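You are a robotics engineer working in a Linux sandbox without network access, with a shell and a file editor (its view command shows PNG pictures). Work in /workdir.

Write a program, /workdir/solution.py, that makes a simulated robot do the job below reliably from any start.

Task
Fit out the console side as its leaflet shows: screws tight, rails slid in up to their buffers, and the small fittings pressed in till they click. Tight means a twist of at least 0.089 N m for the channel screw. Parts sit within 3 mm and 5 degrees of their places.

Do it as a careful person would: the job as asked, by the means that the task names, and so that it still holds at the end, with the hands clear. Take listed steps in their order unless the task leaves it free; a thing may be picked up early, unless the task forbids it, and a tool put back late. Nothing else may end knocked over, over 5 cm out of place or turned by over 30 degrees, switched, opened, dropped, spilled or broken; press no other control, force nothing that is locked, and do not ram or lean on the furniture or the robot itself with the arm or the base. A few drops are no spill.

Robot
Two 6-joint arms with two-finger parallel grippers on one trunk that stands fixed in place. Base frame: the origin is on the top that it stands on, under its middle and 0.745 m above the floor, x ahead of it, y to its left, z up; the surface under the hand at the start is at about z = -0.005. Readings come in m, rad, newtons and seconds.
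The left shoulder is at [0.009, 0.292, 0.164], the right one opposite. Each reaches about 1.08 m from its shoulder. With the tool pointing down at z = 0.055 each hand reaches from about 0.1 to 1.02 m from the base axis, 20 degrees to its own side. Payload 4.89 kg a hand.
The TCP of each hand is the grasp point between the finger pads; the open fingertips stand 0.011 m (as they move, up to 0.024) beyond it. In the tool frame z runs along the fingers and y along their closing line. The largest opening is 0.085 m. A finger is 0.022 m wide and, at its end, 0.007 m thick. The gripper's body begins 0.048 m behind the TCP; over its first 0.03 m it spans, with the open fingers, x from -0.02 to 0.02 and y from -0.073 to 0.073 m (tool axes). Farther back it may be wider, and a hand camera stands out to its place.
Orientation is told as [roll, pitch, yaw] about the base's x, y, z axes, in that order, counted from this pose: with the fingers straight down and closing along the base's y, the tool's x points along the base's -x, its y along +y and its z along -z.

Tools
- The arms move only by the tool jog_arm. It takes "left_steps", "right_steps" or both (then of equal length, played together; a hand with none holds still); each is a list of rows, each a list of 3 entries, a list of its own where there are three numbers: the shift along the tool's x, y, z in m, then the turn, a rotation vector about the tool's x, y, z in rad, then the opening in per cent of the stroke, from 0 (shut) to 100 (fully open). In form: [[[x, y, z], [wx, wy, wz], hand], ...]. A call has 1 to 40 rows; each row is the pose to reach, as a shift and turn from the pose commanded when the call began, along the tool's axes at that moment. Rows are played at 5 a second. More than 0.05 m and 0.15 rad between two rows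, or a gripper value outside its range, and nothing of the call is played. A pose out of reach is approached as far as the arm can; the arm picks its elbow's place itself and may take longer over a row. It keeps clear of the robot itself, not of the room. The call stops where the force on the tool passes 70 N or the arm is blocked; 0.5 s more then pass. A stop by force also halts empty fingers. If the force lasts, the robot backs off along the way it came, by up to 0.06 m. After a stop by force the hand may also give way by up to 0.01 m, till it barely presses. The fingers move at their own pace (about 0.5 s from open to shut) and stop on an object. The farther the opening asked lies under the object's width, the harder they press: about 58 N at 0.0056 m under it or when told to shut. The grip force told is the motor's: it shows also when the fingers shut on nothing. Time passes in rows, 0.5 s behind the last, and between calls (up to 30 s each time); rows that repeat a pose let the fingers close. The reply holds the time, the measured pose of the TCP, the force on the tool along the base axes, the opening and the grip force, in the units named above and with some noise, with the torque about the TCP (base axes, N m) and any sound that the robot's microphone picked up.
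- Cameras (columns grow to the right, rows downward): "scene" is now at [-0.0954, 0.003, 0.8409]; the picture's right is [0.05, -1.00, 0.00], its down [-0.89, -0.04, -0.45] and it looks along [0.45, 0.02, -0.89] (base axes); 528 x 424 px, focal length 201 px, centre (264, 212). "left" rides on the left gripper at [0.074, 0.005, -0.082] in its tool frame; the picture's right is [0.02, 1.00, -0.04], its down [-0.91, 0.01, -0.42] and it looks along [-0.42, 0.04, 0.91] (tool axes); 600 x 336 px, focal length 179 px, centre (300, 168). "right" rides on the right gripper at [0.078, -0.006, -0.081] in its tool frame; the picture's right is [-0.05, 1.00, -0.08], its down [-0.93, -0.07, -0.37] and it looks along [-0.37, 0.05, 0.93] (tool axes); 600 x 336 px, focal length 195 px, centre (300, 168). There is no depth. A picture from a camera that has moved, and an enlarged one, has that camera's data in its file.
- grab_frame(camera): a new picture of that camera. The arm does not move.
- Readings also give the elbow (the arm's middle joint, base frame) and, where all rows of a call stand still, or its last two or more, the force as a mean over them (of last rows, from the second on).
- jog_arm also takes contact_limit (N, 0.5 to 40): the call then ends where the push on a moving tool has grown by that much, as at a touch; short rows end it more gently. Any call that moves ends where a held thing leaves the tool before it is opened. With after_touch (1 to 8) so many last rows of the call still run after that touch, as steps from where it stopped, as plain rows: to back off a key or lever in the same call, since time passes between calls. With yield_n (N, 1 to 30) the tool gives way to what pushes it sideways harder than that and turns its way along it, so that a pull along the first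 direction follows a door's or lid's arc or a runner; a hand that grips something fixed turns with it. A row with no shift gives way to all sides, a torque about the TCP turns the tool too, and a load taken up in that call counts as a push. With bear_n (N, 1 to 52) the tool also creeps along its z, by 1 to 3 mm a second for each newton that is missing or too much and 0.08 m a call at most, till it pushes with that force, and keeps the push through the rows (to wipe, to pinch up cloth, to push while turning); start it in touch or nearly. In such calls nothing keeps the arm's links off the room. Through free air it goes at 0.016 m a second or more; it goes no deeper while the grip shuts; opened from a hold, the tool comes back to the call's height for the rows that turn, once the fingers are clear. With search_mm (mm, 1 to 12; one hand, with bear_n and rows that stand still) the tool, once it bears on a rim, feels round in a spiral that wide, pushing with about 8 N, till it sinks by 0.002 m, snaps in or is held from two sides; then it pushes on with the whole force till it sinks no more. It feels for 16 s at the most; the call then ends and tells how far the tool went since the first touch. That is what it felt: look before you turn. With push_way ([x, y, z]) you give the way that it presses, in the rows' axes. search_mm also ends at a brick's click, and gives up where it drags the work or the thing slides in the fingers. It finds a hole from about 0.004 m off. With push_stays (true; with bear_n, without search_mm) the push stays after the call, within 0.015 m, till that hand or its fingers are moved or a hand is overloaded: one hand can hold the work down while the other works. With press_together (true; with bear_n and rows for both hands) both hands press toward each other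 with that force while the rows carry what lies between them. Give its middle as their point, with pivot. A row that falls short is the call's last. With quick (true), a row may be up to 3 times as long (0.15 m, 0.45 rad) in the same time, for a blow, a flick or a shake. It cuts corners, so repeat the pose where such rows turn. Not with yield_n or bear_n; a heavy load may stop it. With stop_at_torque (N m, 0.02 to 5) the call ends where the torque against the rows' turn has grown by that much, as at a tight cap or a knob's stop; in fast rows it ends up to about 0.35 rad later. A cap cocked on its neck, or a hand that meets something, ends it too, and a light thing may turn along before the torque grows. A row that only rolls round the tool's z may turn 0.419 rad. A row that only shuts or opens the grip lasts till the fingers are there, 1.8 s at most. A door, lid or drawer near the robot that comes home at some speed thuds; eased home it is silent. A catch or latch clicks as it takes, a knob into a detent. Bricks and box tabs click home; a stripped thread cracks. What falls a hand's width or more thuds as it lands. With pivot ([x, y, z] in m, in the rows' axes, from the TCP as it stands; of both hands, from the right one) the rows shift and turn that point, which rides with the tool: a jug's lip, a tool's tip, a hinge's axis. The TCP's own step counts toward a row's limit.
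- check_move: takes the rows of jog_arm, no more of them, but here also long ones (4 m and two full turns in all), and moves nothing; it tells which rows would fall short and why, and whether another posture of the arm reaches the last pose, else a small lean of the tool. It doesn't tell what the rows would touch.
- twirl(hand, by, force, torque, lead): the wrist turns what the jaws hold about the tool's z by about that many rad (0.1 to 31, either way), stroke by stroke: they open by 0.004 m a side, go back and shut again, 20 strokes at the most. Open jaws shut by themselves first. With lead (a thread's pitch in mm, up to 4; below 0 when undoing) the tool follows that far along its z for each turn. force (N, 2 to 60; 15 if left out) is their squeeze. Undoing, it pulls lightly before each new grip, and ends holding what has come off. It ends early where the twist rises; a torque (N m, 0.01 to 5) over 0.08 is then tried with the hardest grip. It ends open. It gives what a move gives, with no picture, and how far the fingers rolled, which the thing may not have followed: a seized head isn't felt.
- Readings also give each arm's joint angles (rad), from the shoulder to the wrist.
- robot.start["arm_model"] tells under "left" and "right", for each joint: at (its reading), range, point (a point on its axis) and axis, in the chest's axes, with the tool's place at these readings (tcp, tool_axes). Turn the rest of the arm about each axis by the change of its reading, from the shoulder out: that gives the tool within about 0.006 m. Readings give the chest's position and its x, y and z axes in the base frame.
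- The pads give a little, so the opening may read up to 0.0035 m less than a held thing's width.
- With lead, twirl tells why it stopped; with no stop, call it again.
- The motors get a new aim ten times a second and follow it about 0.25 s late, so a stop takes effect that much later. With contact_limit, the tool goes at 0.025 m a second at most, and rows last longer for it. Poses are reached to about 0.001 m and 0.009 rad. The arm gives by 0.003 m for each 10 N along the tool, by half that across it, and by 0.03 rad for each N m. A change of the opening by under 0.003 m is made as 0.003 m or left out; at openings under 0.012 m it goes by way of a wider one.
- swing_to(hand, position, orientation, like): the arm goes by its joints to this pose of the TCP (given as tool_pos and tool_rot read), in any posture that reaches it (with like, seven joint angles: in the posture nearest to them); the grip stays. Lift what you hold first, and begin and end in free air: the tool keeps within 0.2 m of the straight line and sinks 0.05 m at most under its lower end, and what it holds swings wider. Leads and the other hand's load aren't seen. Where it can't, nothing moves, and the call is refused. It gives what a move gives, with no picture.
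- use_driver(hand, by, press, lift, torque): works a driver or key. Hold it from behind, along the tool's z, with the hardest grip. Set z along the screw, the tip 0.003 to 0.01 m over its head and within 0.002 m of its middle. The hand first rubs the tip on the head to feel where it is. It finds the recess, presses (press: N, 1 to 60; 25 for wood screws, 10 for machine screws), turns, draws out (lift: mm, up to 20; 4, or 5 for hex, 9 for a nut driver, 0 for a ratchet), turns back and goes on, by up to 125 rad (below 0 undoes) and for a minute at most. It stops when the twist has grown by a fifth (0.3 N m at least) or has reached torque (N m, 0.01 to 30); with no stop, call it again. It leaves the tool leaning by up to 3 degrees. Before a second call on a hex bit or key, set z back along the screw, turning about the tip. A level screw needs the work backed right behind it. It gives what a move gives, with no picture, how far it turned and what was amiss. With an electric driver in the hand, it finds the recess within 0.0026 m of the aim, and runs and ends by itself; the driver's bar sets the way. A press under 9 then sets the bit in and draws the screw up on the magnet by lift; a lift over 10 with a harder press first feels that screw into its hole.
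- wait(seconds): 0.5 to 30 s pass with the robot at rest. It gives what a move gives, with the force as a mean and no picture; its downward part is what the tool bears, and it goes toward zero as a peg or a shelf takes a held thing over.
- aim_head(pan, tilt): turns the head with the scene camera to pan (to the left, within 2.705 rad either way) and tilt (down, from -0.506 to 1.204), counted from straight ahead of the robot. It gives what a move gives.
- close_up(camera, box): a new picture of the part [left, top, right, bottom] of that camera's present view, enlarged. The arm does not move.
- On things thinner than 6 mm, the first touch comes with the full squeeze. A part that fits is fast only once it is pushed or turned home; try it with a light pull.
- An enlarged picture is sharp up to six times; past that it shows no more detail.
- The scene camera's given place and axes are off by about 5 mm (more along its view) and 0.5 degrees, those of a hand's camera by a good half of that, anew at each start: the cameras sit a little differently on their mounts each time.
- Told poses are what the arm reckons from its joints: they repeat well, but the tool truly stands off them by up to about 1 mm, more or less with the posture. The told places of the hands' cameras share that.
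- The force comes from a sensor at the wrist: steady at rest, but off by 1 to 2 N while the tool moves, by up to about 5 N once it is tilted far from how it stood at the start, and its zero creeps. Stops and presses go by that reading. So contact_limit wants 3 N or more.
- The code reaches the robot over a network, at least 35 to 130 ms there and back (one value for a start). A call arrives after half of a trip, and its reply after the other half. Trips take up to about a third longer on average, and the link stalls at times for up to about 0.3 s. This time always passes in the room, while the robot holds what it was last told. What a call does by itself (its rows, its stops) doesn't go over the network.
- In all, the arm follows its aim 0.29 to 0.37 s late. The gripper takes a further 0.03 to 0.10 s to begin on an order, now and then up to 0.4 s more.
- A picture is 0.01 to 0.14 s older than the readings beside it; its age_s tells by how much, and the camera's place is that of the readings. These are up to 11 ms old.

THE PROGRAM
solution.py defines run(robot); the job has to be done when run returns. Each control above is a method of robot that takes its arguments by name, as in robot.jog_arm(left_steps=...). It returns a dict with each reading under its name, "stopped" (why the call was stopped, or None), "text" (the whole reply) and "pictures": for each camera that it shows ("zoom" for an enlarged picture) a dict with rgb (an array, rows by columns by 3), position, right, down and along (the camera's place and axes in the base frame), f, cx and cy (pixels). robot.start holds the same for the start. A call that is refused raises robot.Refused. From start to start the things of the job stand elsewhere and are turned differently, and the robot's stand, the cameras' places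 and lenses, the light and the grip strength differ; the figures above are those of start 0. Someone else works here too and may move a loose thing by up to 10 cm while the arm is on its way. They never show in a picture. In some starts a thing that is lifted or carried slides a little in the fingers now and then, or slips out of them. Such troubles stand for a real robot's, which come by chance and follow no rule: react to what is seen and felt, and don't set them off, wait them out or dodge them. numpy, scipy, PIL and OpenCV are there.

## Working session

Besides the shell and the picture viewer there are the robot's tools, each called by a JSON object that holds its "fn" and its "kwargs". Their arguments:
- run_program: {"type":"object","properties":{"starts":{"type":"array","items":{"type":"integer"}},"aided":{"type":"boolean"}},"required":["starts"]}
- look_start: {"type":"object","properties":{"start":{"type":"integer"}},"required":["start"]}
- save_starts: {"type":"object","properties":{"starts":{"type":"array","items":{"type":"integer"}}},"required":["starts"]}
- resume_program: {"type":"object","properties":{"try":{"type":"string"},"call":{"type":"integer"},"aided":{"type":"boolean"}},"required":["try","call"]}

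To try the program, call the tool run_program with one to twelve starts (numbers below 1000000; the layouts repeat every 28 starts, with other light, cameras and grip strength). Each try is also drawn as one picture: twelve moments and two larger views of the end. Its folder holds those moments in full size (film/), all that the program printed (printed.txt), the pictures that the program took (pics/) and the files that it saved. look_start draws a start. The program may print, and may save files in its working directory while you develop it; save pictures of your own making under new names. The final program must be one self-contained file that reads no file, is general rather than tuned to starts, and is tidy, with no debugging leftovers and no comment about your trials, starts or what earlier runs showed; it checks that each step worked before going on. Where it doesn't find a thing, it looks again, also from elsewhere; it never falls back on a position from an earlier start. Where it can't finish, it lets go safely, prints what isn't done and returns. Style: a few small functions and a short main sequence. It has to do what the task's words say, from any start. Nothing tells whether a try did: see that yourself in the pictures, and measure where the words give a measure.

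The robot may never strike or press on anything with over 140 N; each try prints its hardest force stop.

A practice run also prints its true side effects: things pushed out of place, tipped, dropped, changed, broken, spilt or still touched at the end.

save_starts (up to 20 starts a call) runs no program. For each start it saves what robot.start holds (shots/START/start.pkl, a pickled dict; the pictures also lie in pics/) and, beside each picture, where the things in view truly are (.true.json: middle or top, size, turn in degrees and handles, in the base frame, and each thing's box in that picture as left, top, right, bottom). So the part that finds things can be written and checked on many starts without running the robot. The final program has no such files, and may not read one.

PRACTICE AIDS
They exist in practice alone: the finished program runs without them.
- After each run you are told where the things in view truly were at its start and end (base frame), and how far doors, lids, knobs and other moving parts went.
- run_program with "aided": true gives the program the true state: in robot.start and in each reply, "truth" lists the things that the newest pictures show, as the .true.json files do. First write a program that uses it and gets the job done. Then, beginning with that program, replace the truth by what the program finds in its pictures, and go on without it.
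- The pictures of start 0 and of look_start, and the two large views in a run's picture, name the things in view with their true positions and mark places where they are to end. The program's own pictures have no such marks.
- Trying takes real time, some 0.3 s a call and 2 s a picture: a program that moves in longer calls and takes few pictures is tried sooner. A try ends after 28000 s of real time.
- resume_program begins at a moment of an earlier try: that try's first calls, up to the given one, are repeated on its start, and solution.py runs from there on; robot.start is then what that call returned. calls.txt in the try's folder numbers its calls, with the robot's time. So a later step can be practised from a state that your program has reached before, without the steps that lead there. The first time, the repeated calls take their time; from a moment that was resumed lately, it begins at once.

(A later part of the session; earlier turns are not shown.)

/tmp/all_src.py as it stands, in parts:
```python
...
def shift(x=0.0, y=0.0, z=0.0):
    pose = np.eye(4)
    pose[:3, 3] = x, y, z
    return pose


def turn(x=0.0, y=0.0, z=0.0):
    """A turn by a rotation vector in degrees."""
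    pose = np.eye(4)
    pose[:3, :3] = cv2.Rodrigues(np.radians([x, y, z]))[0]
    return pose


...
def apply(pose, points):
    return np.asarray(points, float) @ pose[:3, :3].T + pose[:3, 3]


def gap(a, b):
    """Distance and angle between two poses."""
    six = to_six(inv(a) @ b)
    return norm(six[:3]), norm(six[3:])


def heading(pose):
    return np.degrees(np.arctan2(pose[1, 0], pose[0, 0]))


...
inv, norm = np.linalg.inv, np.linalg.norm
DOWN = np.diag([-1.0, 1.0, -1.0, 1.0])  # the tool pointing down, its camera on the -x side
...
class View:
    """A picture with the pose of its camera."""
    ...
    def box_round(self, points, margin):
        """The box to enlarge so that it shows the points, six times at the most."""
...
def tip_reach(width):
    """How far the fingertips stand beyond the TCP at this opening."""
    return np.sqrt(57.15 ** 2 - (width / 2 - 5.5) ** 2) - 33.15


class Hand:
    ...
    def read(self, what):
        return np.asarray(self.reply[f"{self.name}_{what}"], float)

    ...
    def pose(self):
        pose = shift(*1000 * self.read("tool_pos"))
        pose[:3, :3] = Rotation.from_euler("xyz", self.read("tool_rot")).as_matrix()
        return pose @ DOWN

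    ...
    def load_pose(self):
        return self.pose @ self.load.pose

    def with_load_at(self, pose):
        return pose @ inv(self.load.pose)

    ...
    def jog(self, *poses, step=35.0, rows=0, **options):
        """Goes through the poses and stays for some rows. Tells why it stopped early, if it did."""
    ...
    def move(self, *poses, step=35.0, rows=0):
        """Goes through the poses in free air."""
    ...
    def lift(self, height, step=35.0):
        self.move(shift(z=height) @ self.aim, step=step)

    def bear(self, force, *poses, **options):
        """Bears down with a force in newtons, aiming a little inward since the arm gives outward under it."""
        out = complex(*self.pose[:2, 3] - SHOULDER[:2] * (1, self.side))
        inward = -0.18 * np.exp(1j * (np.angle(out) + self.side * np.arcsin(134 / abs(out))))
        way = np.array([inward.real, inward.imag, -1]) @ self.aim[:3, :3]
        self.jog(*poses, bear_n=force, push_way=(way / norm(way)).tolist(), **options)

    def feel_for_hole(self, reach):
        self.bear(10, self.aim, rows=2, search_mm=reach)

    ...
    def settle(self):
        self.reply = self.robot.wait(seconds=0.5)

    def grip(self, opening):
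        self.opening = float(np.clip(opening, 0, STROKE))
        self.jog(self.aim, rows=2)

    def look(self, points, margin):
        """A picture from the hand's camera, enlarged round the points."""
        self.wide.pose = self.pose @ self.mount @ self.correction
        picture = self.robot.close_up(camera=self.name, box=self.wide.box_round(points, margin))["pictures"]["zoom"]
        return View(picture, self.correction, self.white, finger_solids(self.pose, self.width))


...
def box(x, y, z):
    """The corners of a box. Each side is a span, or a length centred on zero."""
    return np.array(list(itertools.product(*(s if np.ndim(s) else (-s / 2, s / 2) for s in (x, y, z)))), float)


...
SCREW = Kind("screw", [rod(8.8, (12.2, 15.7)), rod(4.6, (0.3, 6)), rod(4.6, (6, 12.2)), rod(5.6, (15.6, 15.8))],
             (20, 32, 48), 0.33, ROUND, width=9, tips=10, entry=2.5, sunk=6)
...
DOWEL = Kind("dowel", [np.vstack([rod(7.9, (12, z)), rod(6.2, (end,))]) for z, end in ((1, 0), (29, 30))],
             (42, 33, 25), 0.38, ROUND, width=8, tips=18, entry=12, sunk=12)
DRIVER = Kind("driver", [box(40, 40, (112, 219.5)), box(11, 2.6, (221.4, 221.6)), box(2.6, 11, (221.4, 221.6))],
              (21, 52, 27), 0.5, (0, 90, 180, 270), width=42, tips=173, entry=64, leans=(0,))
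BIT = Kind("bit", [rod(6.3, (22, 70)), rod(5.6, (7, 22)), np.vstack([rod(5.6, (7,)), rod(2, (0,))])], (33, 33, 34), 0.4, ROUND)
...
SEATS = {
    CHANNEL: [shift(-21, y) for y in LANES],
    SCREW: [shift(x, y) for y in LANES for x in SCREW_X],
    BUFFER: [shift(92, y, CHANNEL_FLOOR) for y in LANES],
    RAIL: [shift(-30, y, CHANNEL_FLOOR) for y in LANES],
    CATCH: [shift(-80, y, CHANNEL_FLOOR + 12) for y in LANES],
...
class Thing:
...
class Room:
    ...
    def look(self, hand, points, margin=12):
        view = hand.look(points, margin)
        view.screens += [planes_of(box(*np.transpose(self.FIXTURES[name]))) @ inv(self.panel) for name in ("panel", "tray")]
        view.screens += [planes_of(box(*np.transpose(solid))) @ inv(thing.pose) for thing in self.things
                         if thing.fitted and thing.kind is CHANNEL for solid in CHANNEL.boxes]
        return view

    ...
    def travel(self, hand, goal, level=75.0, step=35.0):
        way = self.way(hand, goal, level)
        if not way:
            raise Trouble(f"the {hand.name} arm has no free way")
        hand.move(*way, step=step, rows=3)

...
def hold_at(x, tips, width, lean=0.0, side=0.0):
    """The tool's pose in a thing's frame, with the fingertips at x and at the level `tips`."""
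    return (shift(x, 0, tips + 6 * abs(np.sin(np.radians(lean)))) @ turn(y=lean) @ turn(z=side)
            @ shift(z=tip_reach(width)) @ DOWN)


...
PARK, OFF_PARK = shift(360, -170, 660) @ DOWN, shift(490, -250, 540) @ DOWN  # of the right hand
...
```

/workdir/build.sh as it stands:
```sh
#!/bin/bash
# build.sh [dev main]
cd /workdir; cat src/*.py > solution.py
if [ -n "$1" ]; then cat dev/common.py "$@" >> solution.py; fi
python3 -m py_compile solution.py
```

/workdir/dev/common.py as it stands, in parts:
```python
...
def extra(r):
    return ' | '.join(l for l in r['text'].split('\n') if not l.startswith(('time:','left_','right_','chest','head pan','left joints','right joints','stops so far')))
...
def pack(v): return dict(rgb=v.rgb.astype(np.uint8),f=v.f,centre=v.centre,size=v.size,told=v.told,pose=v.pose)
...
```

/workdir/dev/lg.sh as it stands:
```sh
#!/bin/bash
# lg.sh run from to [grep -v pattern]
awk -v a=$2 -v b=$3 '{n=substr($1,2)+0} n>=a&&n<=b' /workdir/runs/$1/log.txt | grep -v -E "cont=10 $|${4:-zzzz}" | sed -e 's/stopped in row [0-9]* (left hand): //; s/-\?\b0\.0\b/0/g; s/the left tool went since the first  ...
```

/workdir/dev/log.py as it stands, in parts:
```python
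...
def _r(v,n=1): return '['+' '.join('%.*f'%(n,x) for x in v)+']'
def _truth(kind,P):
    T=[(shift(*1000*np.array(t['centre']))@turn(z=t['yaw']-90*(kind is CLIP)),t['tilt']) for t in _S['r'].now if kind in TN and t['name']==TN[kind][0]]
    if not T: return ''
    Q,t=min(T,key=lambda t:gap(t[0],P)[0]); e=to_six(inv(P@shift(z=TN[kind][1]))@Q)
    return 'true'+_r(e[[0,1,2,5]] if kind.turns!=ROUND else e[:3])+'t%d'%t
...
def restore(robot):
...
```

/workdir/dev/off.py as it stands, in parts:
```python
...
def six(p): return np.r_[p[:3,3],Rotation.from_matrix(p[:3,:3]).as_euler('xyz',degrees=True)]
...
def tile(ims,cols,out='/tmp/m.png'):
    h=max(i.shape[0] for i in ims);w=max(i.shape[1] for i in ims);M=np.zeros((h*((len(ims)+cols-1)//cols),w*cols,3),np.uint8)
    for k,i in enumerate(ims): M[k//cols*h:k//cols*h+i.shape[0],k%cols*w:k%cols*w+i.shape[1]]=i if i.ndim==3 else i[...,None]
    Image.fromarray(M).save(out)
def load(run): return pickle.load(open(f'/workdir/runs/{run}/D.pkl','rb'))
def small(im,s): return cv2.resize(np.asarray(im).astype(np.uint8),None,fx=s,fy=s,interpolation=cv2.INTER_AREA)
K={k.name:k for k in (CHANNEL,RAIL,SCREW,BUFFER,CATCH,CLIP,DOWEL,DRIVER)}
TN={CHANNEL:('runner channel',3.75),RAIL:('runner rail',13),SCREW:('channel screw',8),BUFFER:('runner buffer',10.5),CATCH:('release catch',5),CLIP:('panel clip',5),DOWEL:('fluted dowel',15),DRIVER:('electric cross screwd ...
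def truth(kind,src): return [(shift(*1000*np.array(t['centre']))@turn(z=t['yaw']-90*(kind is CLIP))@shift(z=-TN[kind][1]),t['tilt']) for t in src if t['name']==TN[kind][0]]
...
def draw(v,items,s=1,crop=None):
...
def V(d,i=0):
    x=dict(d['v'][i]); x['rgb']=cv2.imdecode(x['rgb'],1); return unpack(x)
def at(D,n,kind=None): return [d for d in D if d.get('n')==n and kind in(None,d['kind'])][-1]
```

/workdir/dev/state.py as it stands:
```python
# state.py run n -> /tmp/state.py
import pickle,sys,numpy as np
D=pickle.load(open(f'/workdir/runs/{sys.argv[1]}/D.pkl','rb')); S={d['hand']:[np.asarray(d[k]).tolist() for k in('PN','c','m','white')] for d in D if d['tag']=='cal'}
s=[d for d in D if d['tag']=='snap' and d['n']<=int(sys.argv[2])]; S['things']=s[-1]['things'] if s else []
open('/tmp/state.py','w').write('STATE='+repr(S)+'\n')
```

View /tmp/m.png

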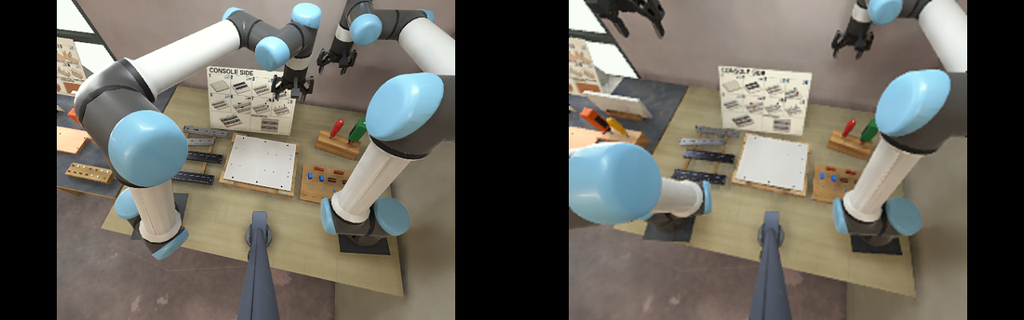

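```bash
cd /workdir && python3 - <<'E'
exec(open('/workdir/dev/off.py').read())
ims=[]
for run,ns in (('029_start6',(229,235,241,247)),('029_start10',(226,232)),('029_start2',(243,249,256))):
    D=load(run)
    for n in ns:
        d=at(D,n); v=V(d); ims.append(draw(v,[(BIT,d['P'],str(n))],1,(300,336)))
tile(ims,5)
E
```

```text
(no output)
```

View /tmp/m.png

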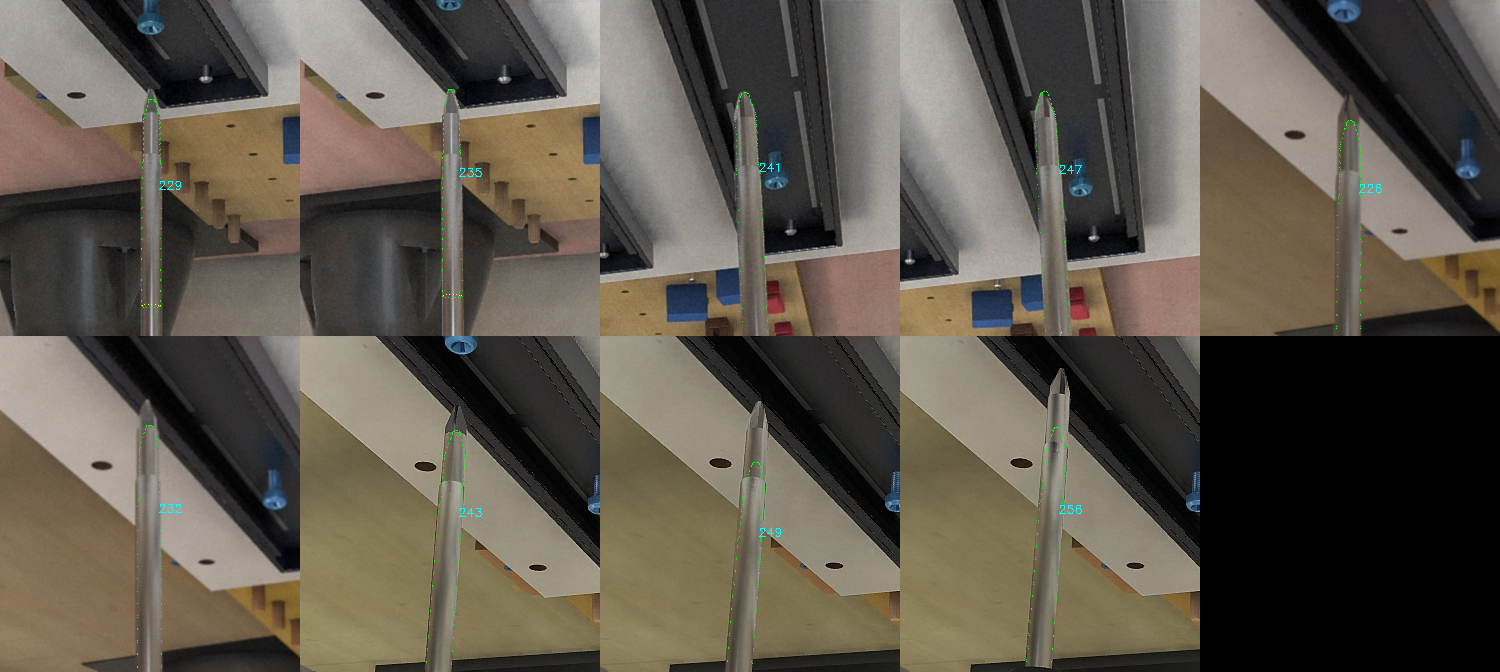

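```bash
cd /workdir && python3 dev/state.py 029_start6 242 && python3 - <<'E'
exec(open('/workdir/dev/off.py').read())
D=load('029_start6'); d=at(D,241)
open('/tmp/state.py','a').write('LOAD='+repr((inv(d['R'])@d['P']).tolist())+'\n')
print(six(inv(d['R'])@d['P']), six(d['R']@DOWN), six(V(d).pose))
for c in D:
    if c['tag']=='cal': print(c['hand'],six(c['PN']))
E
cat > dev/t2.py <<'E'
def trial(robot):
    room,L,R=restore(robot); PN=R.panel; R.load=Thing(DRIVER,np.array(LOAD)); room.things=[t for t in room.things if t.kind is not DRIVER]
    wide=View(robot.grab_frame(camera='scene')['pictures']['scene'])
    def shots(tag):
        pts=apply(R.load_pose,box(40,40,(-20,50)))
        vs=[L.look(pts,2)]; T=list(robot.now); vs.append(View(robot.close_up(camera='scene',box=wide.box_round(pts,2))['pictures']['zoom'],white=L.white))
        vs.append(L.look(apply(R.load_pose,box(40,40,(0,200))),4)); T+=robot.now
        vs.append(R.look(apply(R.load_pose,box(60,60,(0,220))),14)); T+=robot.now
        _D.append(dict(tag=tag,n=robot.n,kind='bit',v=[dict(pack(v),rgb=cv2.imencode('.png',np.clip(v.rgb,0,255).astype(np.uint8))[1],screens=v.screens) for v in vs],T=T,P=R.load_pose,R=R.pose,L=L.pose))
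        print(tag,'load',six(R.load_pose),'centre',apply(R.load_pose,(0,0,153)))
        for t in T:
            if t['name']=='electric cross screwdriver' or t['name']=='channel screw' and norm(1000*np.array(t['centre'][:2])-R.load_pose[:2,3])<15: print('  ',{k:v for k,v in t.items() if k in('centre','tilt','yaw','size','top')})
    shots('before')
    print('seat',six(PN@SEATS[SCREW][2]),six(L.panel@SEATS[SCREW][2]))
    R.lift(60); R.move(OFF_PARK,PARK)
    seat=L.panel@SEATS[SCREW][0]; L.opening=16
    tool=seat@turn(z=90)@hold_at(0,3.2,9)
    room.travel(L,shift(z=25)@tool); L.jog(shift(z=-2)@tool,contact_limit=5,step=1.5); L.lift(1.3); L.grip(12); L.grip(0); print('w',L.width,'tips',apply(inv(seat)@L.pose,(0,0,tip_reach(9))))
    def st():
        L.settle(); tq=L.read('ft_torque'); L.look(apply(seat,SCREW.corners),15)
        print('yaw %.1f'%heading(L.pose@DOWN),tq,[(t['centre'],t['yaw']) for t in robot.now if t['name']=='channel screw'][:1],extra(L.reply))
    st()
    for k in range(6):
        L.jog(L.aim@turn(z=1.5),rows=3); st()
    L.grip(16); L.lift(30)
E
./build.sh dev/log.py /tmp/state.py dev/t2.py
```

```text
[  0.28   0.   198.75 180.     0.27 180.  ] [376.5  115.5  274.7   -0.11   0.29 -15.13] [414.37 349.37 214.2  102.04   0.22 -22.91]
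right [324.65  27.73  34.46   0.     0.   -93.45]
left [322.9   28.18  33.46   0.     0.   -93.51]
```

{"fn": "resume_program", "kwargs": {"try": "029_start6", "call": 242, "aided": true}}

```text
start 6: the program ran to its end; ended at 442 s after 40 calls; force stops 0; side effects: sp tools power is still touched; picture: runs/030_start6/film.png
truly, at the start (base frame, m): runner channel middle [0.221, 0.362, 0.005], turned -98.0 degrees; runner rail middle [0.394, 0.359, 0.014], turned -89.0 degrees; runner channel middle [0.318, 0.347, 0.005], turned -97.0 degrees; runner rail middle [0.466, 0.355, 0.014], turned -89.0 degrees; runner buffer middle [0.315, -0.191, 0.019], turned -89.0 degrees; release catch middle [0.327, -0.242, 0.013], turned -94.0 degrees; panel clip middle [0.279, -0.3, 0.013], turned -4.0 degrees; runner buffer middle [0.276, -0.214, 0.019], turned -105.0 degrees; release catch middle [0.321, -0.332, 0.013], turned -94.0 degrees; panel clip middle [0.275, -0.364, 0.013], turned -4.0 degrees; channel screw middle [0.237, -0.207, 0.01], turned -94.0 degrees; channel screw middle [0.234, -0.257, 0.01], turned -94.0 degrees; channel screw middle [0.231, -0.307, 0.01], turned -94.0 degrees; channel screw middle [0.228, -0.357, 0.01], turned -94.0 degrees; electric cross screwdriver middle [0.517, -0.276, 0.151], turned -88.0 degrees; console side leaflet middle [0.592, 0.106, 0.125], turned -97.0 degrees
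truly, at the end (base frame, m): runner channel middle [0.37, 0.046, 0.038], turned -94.0 degrees; runner rail middle [0.394, 0.359, 0.014], turned -89.0 degrees; runner channel middle [0.28, 0.052, 0.038], turned -94.0 degrees; runner rail middle [0.466, 0.355, 0.014], turned -89.0 degrees; runner buffer middle [0.315, -0.191, 0.019], turned -89.0 degrees; release catch middle [0.327, -0.242, 0.013], turned -94.0 degrees; panel clip middle [0.279, -0.3, 0.013], turned -4.0 degrees; runner buffer middle [0.276, -0.214, 0.019], turned -105.0 degrees; release catch middle [0.321, -0.332, 0.013], turned -94.0 degrees; panel clip middle [0.275, -0.364, 0.013], turned -4.0 degrees; channel screw middle [0.284, 0.121, 0.032], turned -149.0 degrees; channel screw middle [0.38, 0.133, 0.04], turned -24.0 degrees; electric cross screwdriver middle [0.36, -0.169, 0.61], turned -90.0 degrees; way bar (green end pushed in: it drives in; red: o middle [0.355, -0.169, 0.559], slid to 0.005 (shut -0.005, open 0.005); console side middle [0.323, 0.028, 0.025], turned -94.0 degrees; electric cross screwdriver shaft middle [0.36, -0.169, 0.506], turned to -3835.4 degrees (shut 0.0, open 360.0)
truly, parts that move: way bar (green end pushed in: it drives in; red: o slides from -5 (shut) to 5 (open) mm: 5 at the start, 5 to 5 on the way, 5 at the end; electric cross screwdriver shaft turns from 0 (shut) to 360 (open) degrees: 0.1 at the start, -3835.4 to 0.1 on the way, -3835.4 at the end
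before load [375.17 115.55  55.35  -0.11   0.01 -15.13] centre [375.28 115.84 208.35]
seat [375.04 115.86  34.46   0.     0.   -93.45] [373.38 116.26  33.46   0.     0.   -93.51]
w 9.0 tips [0.19 0.47 3.35]
yaw -3.4 [-0.01  0.14  0.04] [([0.284, 0.121, 0.032], -149.0)] 
yaw -4.6 [-0.06  0.06  0.11] [([0.284, 0.121, 0.032], -149.0)] 
yaw -6.2 [-0.04  0.05  0.12] [([0.284, 0.121, 0.032], -149.0)] 
yaw -7.8 [-0.01  0.03  0.07] [([0.284, 0.121, 0.032], -149.0)] 
yaw -9.1 [-0.05  0.07  0.05] [([0.284, 0.121, 0.032], -149.0)] 
yaw -10.8 [-0.05  0.07  0.05] [([0.284, 0.121, 0.032], -149.0)] 
yaw -12.2 [-0.03  0.01  0.04] [([0.284, 0.121, 0.032], -149.0)] 
calls 40 cpu 1 real 434
```

```bash
cd /workdir && W=200 dev/lg.sh 029_start6 120 208 'PLAN|PART|height' | grep -E "inspect|jog|check_load"; python3 - <<'E'
exec(open('/workdir/dev/off.py').read())
D=load('029_start6'); E=load('030_start6')
ims=[draw(V(at(D,n)),[(BIT,at(D,n)['P'],str(n))]) for n in (223,241)]
d=E[0]; ims+=[draw(V(d,i),[(BIT,d['P']),(DRIVER,d['P'])]) for i in range(4)]
tile([small(i,.8) for i in ims],3)
E
```

```text
#120 check_load channel 0.86 [0 -0.2 -0.4 0 0 -0.1] true[0.2 1.0 1.1 0]t1
#122 jog l [-20.6 44.7 4.8] F [0 1 -0] w44.8 cont=5 touch
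#129 inspect channel 1.15 [-0.7 0.3 -0.9 0 -0.2 -0.2] true[1.0 0.6 1.7 -0.3]t0
#142 check_load screw 0.83 [0 0.1 -0.1 0 0 0] true[0 0.6 0.3]t6
#144 jog l [-91.4 -45.4 -0.7] F [0 -0 1] w9.0 cont=5 touch
#147 inspect screw 0.61 [0 -0.2 -1.0 0 0 0] true[-0.3 0.7 1.5]t0
#161 check_load screw 1.01 [0.2 0.1 0.2 0 0 0] true[0.2 1.0 1.0]t3
#163 jog l [23.5 -45.5 -0.7] F [1 -0 -2] w9.0 cont=5 touch
#166 inspect screw 0.76 [0 -0.2 -0.9 0 0 0] true[0 0.7 1.4]t0
#181 check_load screw 0.98 [0 0 -0.1 0 0 0] true[0.3 0.4 0.2]t1
#183 jog l [-91.2 45.1 0.9] F [-1 1 0] w9.0 cont=5 touch
#186 inspect screw 0.19 [0 -0.1 -2.5 0 0 0] true[-1.7 -1.3 6.0]t180
#189 inspect screw 0.66 [0.1 -0.1 -3.6 0 0 0] true[-1.8 -1.4 7.1]t180
#202 check_load screw 0.83 [0.1 -0.1 0 0 0 0] true[0.4 0.4 0.1]t2
#204 jog l [24.1 45.6 0.2] F [0 0 0] w9.0 cont=5 touch
#207 inspect screw 0.69 [0 0.1 -1.1 0 0 0] true[0.4 0.5 1.6]t0
```

View /tmp/m.png

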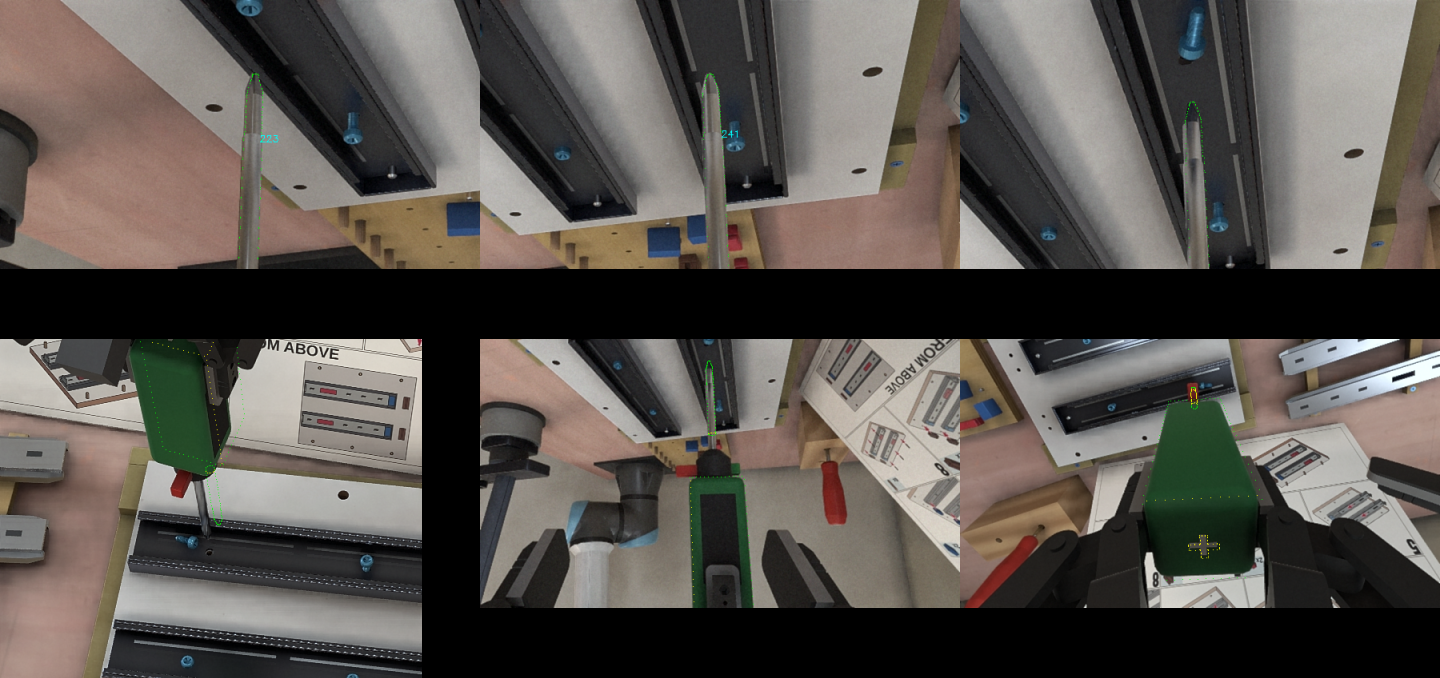

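```bash
cd /workdir && W=170 dev/lg.sh 029_start3 440 456 'height'; echo ...; W=210 dev/lg.sh 029_start3 496 530 'height'; echo "--- 0";  W=170 dev/lg.sh 029_start0 440 700 'height|jog|check_load|not taken'; grep -h " find dowel" runs/029_start*/log.txt | grep -E "^#[0-9][0-9] " | cut -c1-200
```

```text
#444 jog l [131.8 45.4 43.3] F [1 -0 1] w0.0 cont=6 touch
#445 jog l [131.7 45.1 43.1] F [0 0 11] w0.0 bear=10 
#446 jog l [131.7 45.4 42.9] F [-1 0 21] w0.0 bear=20 
#447 jog l [131.5 45.1 41.8] F [-0 3 32] w0.0 bear=30 heard: snap
#449 PART dowel
#450 PLAN dowel at [216 -123 -38 0 0 -0] hold [0 0 42 0 0 0] seat [-110 107 -0]
#453 spot dowel 0.97 [-1.4 7.5 0 0 0 0] true[-0.5 -0.6 -0.2]t0
#453 !! not taken dowel w18.0 True
#455 PLAN dowel at [215 -116 -38 0 0 -0] hold [0 0 42 0 0 0] seat [-110 107 -0]
...
#496 check_load dowel 1.44 [4.1 -0.2 -5.7 0 -10.4 0] true[-0.4 0.2 6.5]t1
#498 jog l [1.0 107.7 -6.7] F [-0 -0 1] w7.5 cont=5 touch
#499 jog l [1.0 107.6 -6.7] F [-2 -2 10] w7.5 bear=10 
#500 jog l [2.0 107.8 -7.2] F [-1 -3 21] w7.5 bear=20 
#507 jog l [0.7 107.8 53.4] F [-1 -1 1] w0.0 cont=6 touch
#508 jog l [1.3 107.3 53.0] F [0 -2 10] w0.0 bear=10 
#509 jog l [1.5 107.8 52.5] F [0 -4 19] w0.0 bear=20 
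#510 jog l [2.3 109.0 52.0] F [3 -7 30] w0.0 bear=30 
#511 jog l [2.9 107.7 51.6] F [3 -11 38] w0.0 bear=40 
#512 jog l [0.4 108.1 46.9] F [-1 0 -1] w0.0 bear=52 the force on the tool passed its limit at 89 N (the readings are from after the stop)
#512 !! STOP the force on the tool passed its limit at 89 N (the readings are from after the stop); the
#513 jog l [-0.5 108.3 38.0] F [-1 3 51] w0.0 bear=50 heard: snap
#515 PART dowel
#516 PLAN dowel at [295 -115 -38 0 0 15] hold [0 0 42 0 0 0] seat [110 107 30]
#519 spot dowel 1.02 [-0.8 -1.0 0 0 0 0] true[-0.7 -0.8 -0.2]t0
#521 spot dowel 0.90 [0 -0.1 0 0 0 0] true[-0.7 -0.7 -0.2]t0
#528 check_load dowel 1.64 [-2.6 0.1 5.1 0 6.8 0] true[1.4 -0.3 -4.9]t0
#530 jog l [109.4 106.5 4.7] F [-0 -1 1] w7.5 cont=5 touch
--- 0
#445 PART dowel
#446 PLAN dowel at [201 -18 -38 0 0 0] hold [0 0 42 0 0 0] seat [-110 107 0]
#449 spot dowel 0.25 [-0.8 2.6 0 0 0 0] 
#451 PLAN dowel at [335 -114 -38 0 0 -0] hold [0 0 42 0 0 0] seat [-110 107 0]
#454 spot dowel 0.98 [0.2 -0.7 0 0 0 0] true[-0.4 0.6 0.7]t0
#456 spot dowel 1.20 [-0.3 0 0 0 0 0] true[-0.1 0.6 0.7]t0
#479 PART dowel
#480 PLAN dowel at [374 -115 -38 0 0 0] hold [0 0 42 0 0 0] seat [-0 107 0]
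#483 spot dowel 0.94 [0.9 0.1 0 0 0 0] true[-0.1 0.4 0.7]t0
#485 spot dowel 1.02 [0.2 0 0 0 0 0] true[-0.3 0.4 0.7]t0
#510 PART dowel
#511 PLAN dowel at [414 -116 -38 0 0 0] hold [0 0 42 0 0 0] seat [110 107 0]
#514 spot dowel 0.76 [1.3 0.4 0 0 0 0] true[-0.2 0.4 0.7]t0
#516 spot dowel 0.98 [0 0.3 0 0 0 0] true[-0.2 0.1 0.7]t0
#539 PART dowel
#542 find dowel 0.90[333 -113] 0.87[370 -112] 0.84[297 41] 0.75[407 -112] 0.34[425 -139]
#543 PLAN dowel at [297 41 -38 0 0 0] hold [0 0 42 0 0 0] seat [-110 -107 0]
#546 spot dowel 0.37 [-2.0 1.3 0 0 0 0] 
#548 PLAN dowel at [333 -113 -38 0 0 -0] hold [0 0 42 0 0 0] seat [-110 -107 0]
#552 spot dowel 0.33 [-5.3 -1.4 0 0 0 0] 
#554 PLAN dowel at [370 -112 -38 0 0 15] hold [0 0 42 0 0 0] seat [-110 -107 30]
#557 spot dowel 0.30 [-4.2 -2.7 0 0 0 0] 
#561 find dowel 1.25[274 41] 1.19[353 42] 1.19[353 42] 0.98[334 -112] 0.88[370 -112] 0.77[408 -112] 0.31[290 37]
#562 PLAN dowel at [274 41 -38 0 0 0] hold [0 0 42 0 0 0] seat [-110 -107 0]
#565 spot dowel 0.35 [-0.2 0.4 0 0 0 0] 
#567 PLAN dowel at [353 42 -38 0 0 -15] hold [0 0 42 0 0 0] seat [-110 -107 0]
#570 spot dowel 0.18 [-3.6 0.8 0 0 0 0] 
#572 PLAN dowel at [408 -112 -38 0 0 15] hold [0 0 42 0 0 0] seat [-110 -107 30]
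#575 spot dowel 0.32 [-2.1 -3.2 0 0 0 0] 
#579 find dowel 1.25[274 41] 0.99[333 -112] 0.97[353 42] 0.89[370 -112] 0.79[408 -111] 0.63[283 14] 0.31[427 -139]
#580 PLAN dowel at [283 14 -38 0 0 15] hold [0 0 42 0 0 0] seat [-110 -107 30]
#583 spot dowel 0.53 [-6.3 6.6 0 0 0 0] 
#585 PLAN dowel at [275 19 -38 0 0 15] hold [0 0 42 0 0 0] seat [-110 -107 30]
#588 spot dowel 0.47 [-1.2 0.3 0 0 0 0] 
#589 !! TROUBLE the dowel cannot be gripped
#594 find dowel 1.31[274 41] 1.18[353 42] 1.18[353 42] 0.94[333 -112] 0.88[370 -112] 0.80[407 -112] 0.38[283 16] 0.32[290 37]
#597 find dowel 0.88[402 -109] 0.88[328 -109] 0.85[365 -109] 0.78[363 18] 0.77[363 18] 0.56[279 19] 0.39[215 -114]
#598 PLAN dowel at [328 -109 -38 0 0 15] hold [0 0 42 0 0 0] seat [-110 -107 30]
#601 spot dowel 0.31 [-2.6 -7.3 0 0 0 0] true[-31.1 9.6 0.7]t0
#603 PLAN dowel at [365 -109 -38 0 0 15] hold [0 0 42 0 0 0] seat [-110 -107 30]
#606 spot dowel 0.31 [0 -6.8 0 0 0 0] 
#608 PLAN dowel at [402 -109 -38 0 0 -0] hold [0 0 42 0 0 0] seat [-110 -107 0]
#611 spot dowel 0.32 [4.1 -5.1 0 0 0 0] 
#615 find dowel 1.22[272 42] 1.05[352 41] 0.96[333 -112] 0.86[370 -112] 0.74[407 -112]
#618 find dowel 0.85[365 -109] 0.83[402 -109] 0.79[362 18] 0.73[328 -109] 0.66[212 -123] 0.65[416 -114]
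#619 PLAN dowel at [362 18 -38 0 0 0] hold [0 0 42 0 0 0] seat [-110 -107 0]
#622 spot dowel 0.41 [1.3 1.0 0 0 0 0] 
#624 PLAN dowel at [416 -114 -38 0 0 -0] hold [0 0 42 0 0 0] seat [-110 -107 0]
#627 spot dowel 0.30 [-7.5 -0.1 0 0 0 0] 
#629 PLAN dowel at [212 -123 -38 0 0 15] hold [0 0 42 0 0 0] seat [-110 -107 30]
#632 spot dowel 1.11 [4.3 7.2 0 0 0 0] true[0.1 -0.1 0.7]t0
#634 PLAN dowel at [215 -115 -38 0 0 15] hold [0 0 42 0 0 0] seat [-110 -107 30]
#637 spot dowel 1.22 [0.3 -0.2 0 0 0 0] true[-0.2 0.1 0.7]t0
#639 spot dowel 1.42 [0 0.2 0 0 0 0] true[-0.2 -0.1 0.7]t0
#662 PART dowel
#665 find dowel 0.91[333 -113] 0.87[332 41] 0.85[370 -112] 0.77[297 41] 0.74[407 -112] 0.53[225 -26] 0.33[426 -140] 0.32[221 34]
#666 PLAN dowel at [332 41 -38 0 0 30] hold [0 0 42 0 0 0] seat [-0 -107 30]
#669 spot dowel 0.19 [1.1 0 0 0 0 0] 
#671 PLAN dowel at [225 -26 -38 0 0 -0] hold [0 0 42 0 0 0] seat [-0 -107 0]
#674 spot dowel 0.16 [-4.7 4.3 0 0 0 0] 
#678 find dowel 1.20[274 41] 1.00[353 41] 0.98[333 -113] 0.86[370 -112] 0.79[407 -112]
#681 find dowel 0.87[403 -109] 0.83[365 -109] 0.81[363 18] 0.79[328 -109] 0.59[280 18] 0.42[379 -68]
#682 PLAN dowel at [379 -68 -38 0 0 15] hold [0 0 42 0 0 0] seat [-0 -107 30]
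#685 spot dowel 0.22 [0.7 -4.7 0 0 0 0] 
#689 find dowel 1.24[354 41] 1.22[354 41] 1.17[274 41] 0.93[333 -112] 0.87[370 -112] 0.81[408 -112] 0.35[290 35] 0.34[423 -139] 0.33[428 -139]
#692 find dowel 0.84[402 -109] 0.83[365 -109] 0.78[328 -109] 0.75[362 18] 0.66[210 -134] 0.63[257 18] 0.58[279 18] 0.33[308 36]
#693 PLAN dowel at [257 18 -38 0 0 0] hold [0 0 42 0 0 0] seat [-0 -107 0]
#696 spot dowel 0.24 [15.0 1.9 0 0 0 0] 
#698 PLAN dowel at [210 -134 -38 0 0 15] hold [0 0 42 0 0 0] seat [-0 -107 30]
#60  find dowel 0.74[217 -41] 0.72[215 -42] 0.66[335 -114] 0.59[208 -40] 0.58[374 -115] 0.51[201 -18] 0.51[414 -116] 0.37[210 40] 0.32[269 -25]
#60  find dowel 1.04[295 -115] 0.89[334 -115] 0.71[414 -115] 0.71[317 -20] 0.69[215 -115] 0.63[422 -130] 0.41[333 41] 0.39[220 42] 0.38[313 42]
#60  find dowel 1.26[295 -114] 1.21[215 -113] 1.08[255 -114] 1.07[334 -113] 0.88[415 -114] 0.84[375 -114] 0.83[375 -114] 0.60[202 22] 0.51[262 34]
#60  find dowel 0.76[295 -115] 0.75[335 -115] 0.73[374 -115] 0.73[375 -115] 0.72[415 -115] 0.63[296 18] 0.53[231 -26] 0.51[216 -123] 0.50[272 -19]
#60  find dowel 0.76[294 -114] 0.75[214 -116] 0.72[333 -114] 0.70[335 -114] 0.70[253 -116] 0.69[373 -115] 0.63[255 -18] 0.62[227 22] 0.61[421 -130]
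```

```bash
cd /workdir && python3 - <<'E'
exec(open('/workdir/dev/off.py').read())
D=load('029_start0'); E=load('029_start3')
ims=[draw(V(d),[(DOWEL,P,'%.2f'%q) for P,q in d['F'] if q>.38]) for d in [at(D,n,'dowel') for n in (60,542,561,597)]]
ims+=[draw(V(d),[(DOWEL,d['P'])]) for d in [at(E,n,'dowel') for n in (496,528)]]
tile(ims,2)
E
```

```text
(no output)
```

View /tmp/m.png

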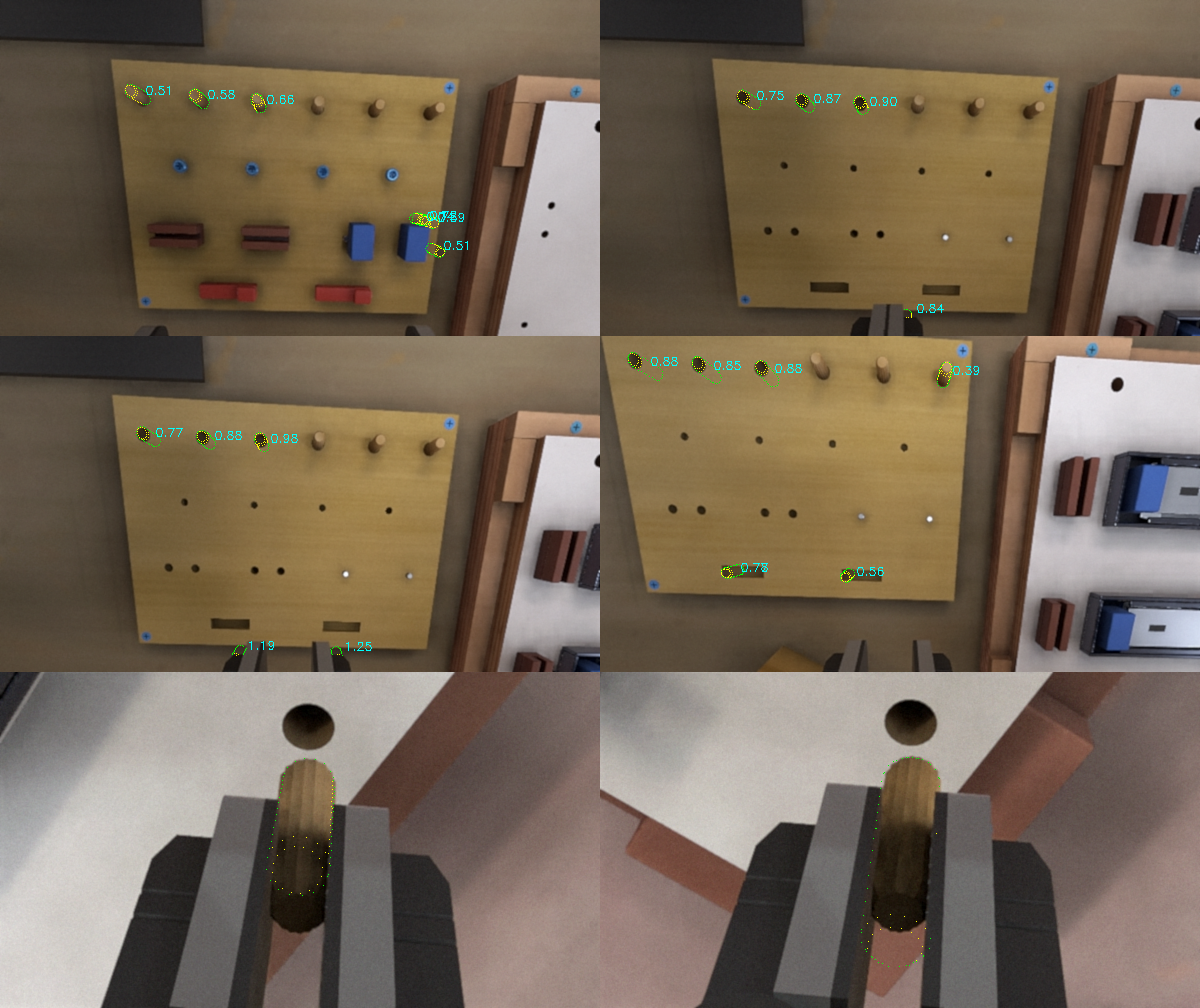

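```bash
cd /workdir
cat > dev/slides.py <<'E'
exec(open('/workdir/dev/off.py').read())
for run in sys.argv[1:]:
    D=load(run); n=0
    for d in D:
        if d['tag']=='check_load':
            k=K[d['kind']]; T=truth(k,d['T'])
            if not T: continue
            Q,t=min(T,key=lambda t:gap(t[0],d['guess'])[0]); c=shift(z=TN[k][1]); n+=1
            e=apply(inv(d['L']),(Q@c)[:3,3])-apply(inv(d['L']),(d['guess']@c)[:3,3]); f=apply(inv(d['L']),(d['P']@c)[:3,3])-apply(inv(d['L']),(d['guess']@c)[:3,3])
            if norm(e)>2.3 or t>4 or norm(f)>2.3: print(run,d['n'],k.name,'true-guess (tool)',e.round(1),'tilt',t,'fit',f.round(1))
    print(run,n,'checks')
E
python3 dev/slides.py 029_start{0,2,3,6,10} 027_start{1,10}; ls runs | tr '\n' ' '
```

```text
029_start0 367 catch true-guess (tool) [-0.1 -0.5 -0.2] tilt 0 fit [-0.8 -0.2  2.1]
029_start0 388 catch true-guess (tool) [ 0.8 -0.2 -0.1] tilt 0 fit [-0.8 -0.3  2.5]
029_start0 18 checks
029_start2 203 screw true-guess (tool) [-0.5  0.3  0.3] tilt 5 fit [-0.2  0.7 -0.3]
029_start2 6 checks
029_start3 170 screw true-guess (tool) [-0.1 -1.  -0.4] tilt 6 fit [-0.3 -0.4 -0.1]
029_start3 380 catch true-guess (tool) [0.8 0.4 0.5] tilt 0 fit [-0.9  0.1  2.3]
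029_start3 496 dowel true-guess (tool) [ 0.2 -0.1 -0.4] tilt 1 fit [-1.4 -0.2  6. ]
029_start3 528 dowel true-guess (tool) [ 0.  -0.1  0. ] tilt 0 fit [ 0.8  0.1 -5. ]
029_start3 20 checks
029_start6 142 screw true-guess (tool) [-0.1  0.7 -0.1] tilt 6 fit [-0.   0.1  0.1]
029_start6 6 checks
029_start10 6 checks
027_start1 121 channel true-guess (tool) [ 1.2  0.4 -0.2] tilt 1 fit [ 2.2 -0.   7.8]
027_start1 181 channel true-guess (tool) [-2.8  0.2  4.2] tilt 4 fit [-2.3  0.   1.2]
027_start1 600 dowel true-guess (tool) [-2.7  0.3  5.1] tilt 7 fit [-0.5  0.   0.3]
027_start1 626 dowel true-guess (tool) [ 8.1 -0.  -6.9] tilt 6 fit [ 1.6 -0.   0.4]
027_start1 19 checks
027_start10 79 channel true-guess (tool) [ 0.5 -0.1 -2.3] tilt 2 fit [ 0.5 -0.  -0.6]
027_start10 5 checks
002_start0 003_start0 004_start0 004_start28 005_start0 006_start0 007_start0 008_start0 009_start0 010_start0 011_start0 012_start0 013_start0 014_start0 015_start0 016_start0 017_start0 018_start0 019_start0 020_start0 021_start0 022_start1 022_start12 023_start1 023_start12 023_start4 024_start1 024_start12 024_start4 025_start1 025_start10 026_start10 027_start1 027_start10 028_start1 029_start0 029_start10 029_start2 029_start3 029_start5 029_start6 030_start6 
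```

```bash
cd /workdir && python3 dev/state.py 029_start6 183 && cat >> dev/log.py <<'E'
def keep(tag,*vs,**k): _D.append(dict(tag=tag,n=_S['r'].n,kind='',v=[dict(pack(v),rgb=cv2.imencode('.png',np.clip(v.rgb,0,255).astype(np.uint8))[1],screens=v.screens) for v in vs],T=_S['r'].now,**k))
E
python3 - <<'E'
exec(open('/workdir/dev/off.py').read())
D=load('029_start6'); d=at(D,181)
open('/tmp/state.py','a').write('LOAD='+repr((inv(d['L'])@d['guess']).tolist())+'\n')
E
W=200 dev/lg.sh 029_start6 167 190 height
cat > dev/t2.py <<'E'
def trial(robot):
    room,L,R=restore(robot); PN=L.panel; L.load=Thing(SCREW,np.array(LOAD)); S=PN@SEATS[SCREW][2]
    def st(tag):
        keep(tag,L.look(apply(S,SCREW.corners),15)); print(tag,_truth(SCREW,S),L.read('contact_force'),'w',L.width,apply(inv(S)@L.pose@LOAD,(0,0,0)))
    st('start')
    L.grip(L.width+7); st('open'); L.settle(); st('later')
    L.move(L.aim@shift(z=-15)); st('back')
E
./build.sh dev/log.py /tmp/state.py dev/t2.py
```

```text
#167 PLAN screw at [339 -72 -32 0 0 15] hold [0 0 34 0 0 0] seat [-91 45 0]
#170 spot screw 1.52 [-0.5 0.1 0 0 0 0] true[1.5 0.5 0.5]t0
#173 spot screw 1.72 [0.2 -0.1 0 0 0 0] true[1.3 0.5 0.5]t0
#181 check_load screw 0.98 [0 0 -0.1 0 0 0] true[0.3 0.4 0.2]t1
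#183 jog l [-91.2 45.1 0.9] F [-1 1 0] w9.0 cont=5 touch
#186 inspect screw 0.19 [0 -0.1 -2.5 0 0 0] true[-1.7 -1.3 6.0]t180
#189 inspect screw 0.66 [0.1 -0.1 -3.6 0 0 0] true[-1.8 -1.4 7.1]t180
#189 PART screw
#190 PLAN screw at [389 -72 -32 0 0 15] hold [0 0 34 0 0 0] seat [24 45 0]
```

{"fn": "resume_program", "kwargs": {"try": "029_start6", "call": 183, "aided": true}}

```text
start 6: the program ran to its end; ended at 232 s after 11 calls; force stops 0; side effects: none; picture: runs/031_start6/film.png
truly, at the start (base frame, m): runner channel middle [0.221, 0.362, 0.005], turned -98.0 degrees; runner rail middle [0.394, 0.359, 0.014], turned -89.0 degrees; runner channel middle [0.318, 0.347, 0.005], turned -97.0 degrees; runner rail middle [0.466, 0.355, 0.014], turned -89.0 degrees; runner buffer middle [0.315, -0.191, 0.019], turned -89.0 degrees; release catch middle [0.327, -0.242, 0.013], turned -94.0 degrees; panel clip middle [0.279, -0.3, 0.013], turned -4.0 degrees; runner buffer middle [0.276, -0.214, 0.019], turned -105.0 degrees; release catch middle [0.321, -0.332, 0.013], turned -94.0 degrees; panel clip middle [0.275, -0.364, 0.013], turned -4.0 degrees; channel screw middle [0.237, -0.207, 0.01], turned -94.0 degrees; channel screw middle [0.234, -0.257, 0.01], turned -94.0 degrees; channel screw middle [0.231, -0.307, 0.01], turned -94.0 degrees; channel screw middle [0.228, -0.357, 0.01], turned -94.0 degrees; electric cross screwdriver middle [0.517, -0.276, 0.151], turned -88.0 degrees; console side leaflet middle [0.592, 0.106, 0.125], turned -97.0 degrees
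truly, at the end (base frame, m): runner channel middle [0.37, 0.046, 0.038], turned -94.0 degrees; runner rail middle [0.394, 0.359, 0.014], turned -89.0 degrees; runner channel middle [0.28, 0.052, 0.038], turned -94.0 degrees; runner rail middle [0.466, 0.355, 0.014], turned -89.0 degrees; runner buffer middle [0.315, -0.191, 0.019], turned -89.0 degrees; release catch middle [0.327, -0.242, 0.013], turned -94.0 degrees; panel clip middle [0.279, -0.3, 0.013], turned -4.0 degrees; runner buffer middle [0.276, -0.214, 0.019], turned -105.0 degrees; release catch middle [0.321, -0.332, 0.013], turned -94.0 degrees; panel clip middle [0.275, -0.364, 0.013], turned -4.0 degrees; channel screw middle [0.284, 0.122, 0.042], turned -110.0 degrees; channel screw middle [0.374, 0.116, 0.042], turned -92.0 degrees; console side middle [0.323, 0.028, 0.025], turned -94.0 degrees; console side leaflet middle [0.592, 0.106, 0.125], turned -97.0 degrees; cross screwdriver middle [0.514, -0.192, 0.093], turned -87.0 degrees; tool block middle [0.516, -0.233, 0.027], turned -87.0 degrees
truly, parts that move: way bar (green end pushed in: it drives in; red: o slides from -5 (shut) to 5 (open) mm: 5 at the start, 5 to 5 on the way, 5 at the end; electric cross screwdriver shaft turns from 0 (shut) to 360 (open) degrees: 0.1 at the start, 0.1 to 0.1 on the way, 0.1 at the end
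start true[0.2 1.6 2.5]t0 [0.3 0.2 0.2] w 9.0 [-0.1   0.44  1.7 ]
open true[0.2 0.6 0.5]t0 [0.5 0.3 0.8] w 15.7 [-0.    0.52  1.8 ]
later true[0.2 0.6 0.5]t0 [0.5 0.4 0.9] w 15.7 [-0.    0.52  1.8 ]
back true[0.2 0.6 0.5]t0 [-0.1  0.  -0.1] w 15.7 [-0.13  0.5  16.5 ]
calls 11 cpu 1 real 165
```

```bash
cd /workdir && cat > dev/t2.py <<'E'
def trial(robot):
    room,L,R=restore(robot); PN=L.panel; L.load=Thing(SCREW,np.array(LOAD)); S=PN@SEATS[SCREW][2]
    def st(tag):
        x=extra(L.reply)[-60:]; keep(tag,L.look(apply(S,SCREW.corners),15)); print(tag,_truth(SCREW,S),L.read('contact_force'),_r(apply(inv(S)@L.pose@LOAD,(0,0,0))),x)
    st('start'); L.feel_for_hole(3); st('felt'); L.feel_for_hole(3); st('felt again')
    L.jog(shift(z=2)@L.aim,rows=4); st('pulled')
    L.jog(shift(z=6)@L.aim,rows=4); st('pulled')
    for d in ((0,1.5),(1.5,0),(-1.5,-1.5)):
        L.move(L.with_load_at(S@shift(*d,7))); L.jog(L.with_load_at(S@shift(*d,-3)),contact_limit=5,step=1.5); st('touch'); L.feel_for_hole(3); st('felt')
        if d[0]>=0: L.lift(8)
    L.bear(6,S@turn(z=-60)@inv(S)@L.aim); st('turned')
    L.jog(shift(z=2)@L.aim,rows=4); st('pulled'); L.jog(shift(z=-2)@L.aim)
    L.grip(L.width+7); st('open')
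    L.move(L.aim@shift(z=-15))
E
./build.sh dev/log.py /tmp/state.py dev/t2.py
```

```text
(no output)
```

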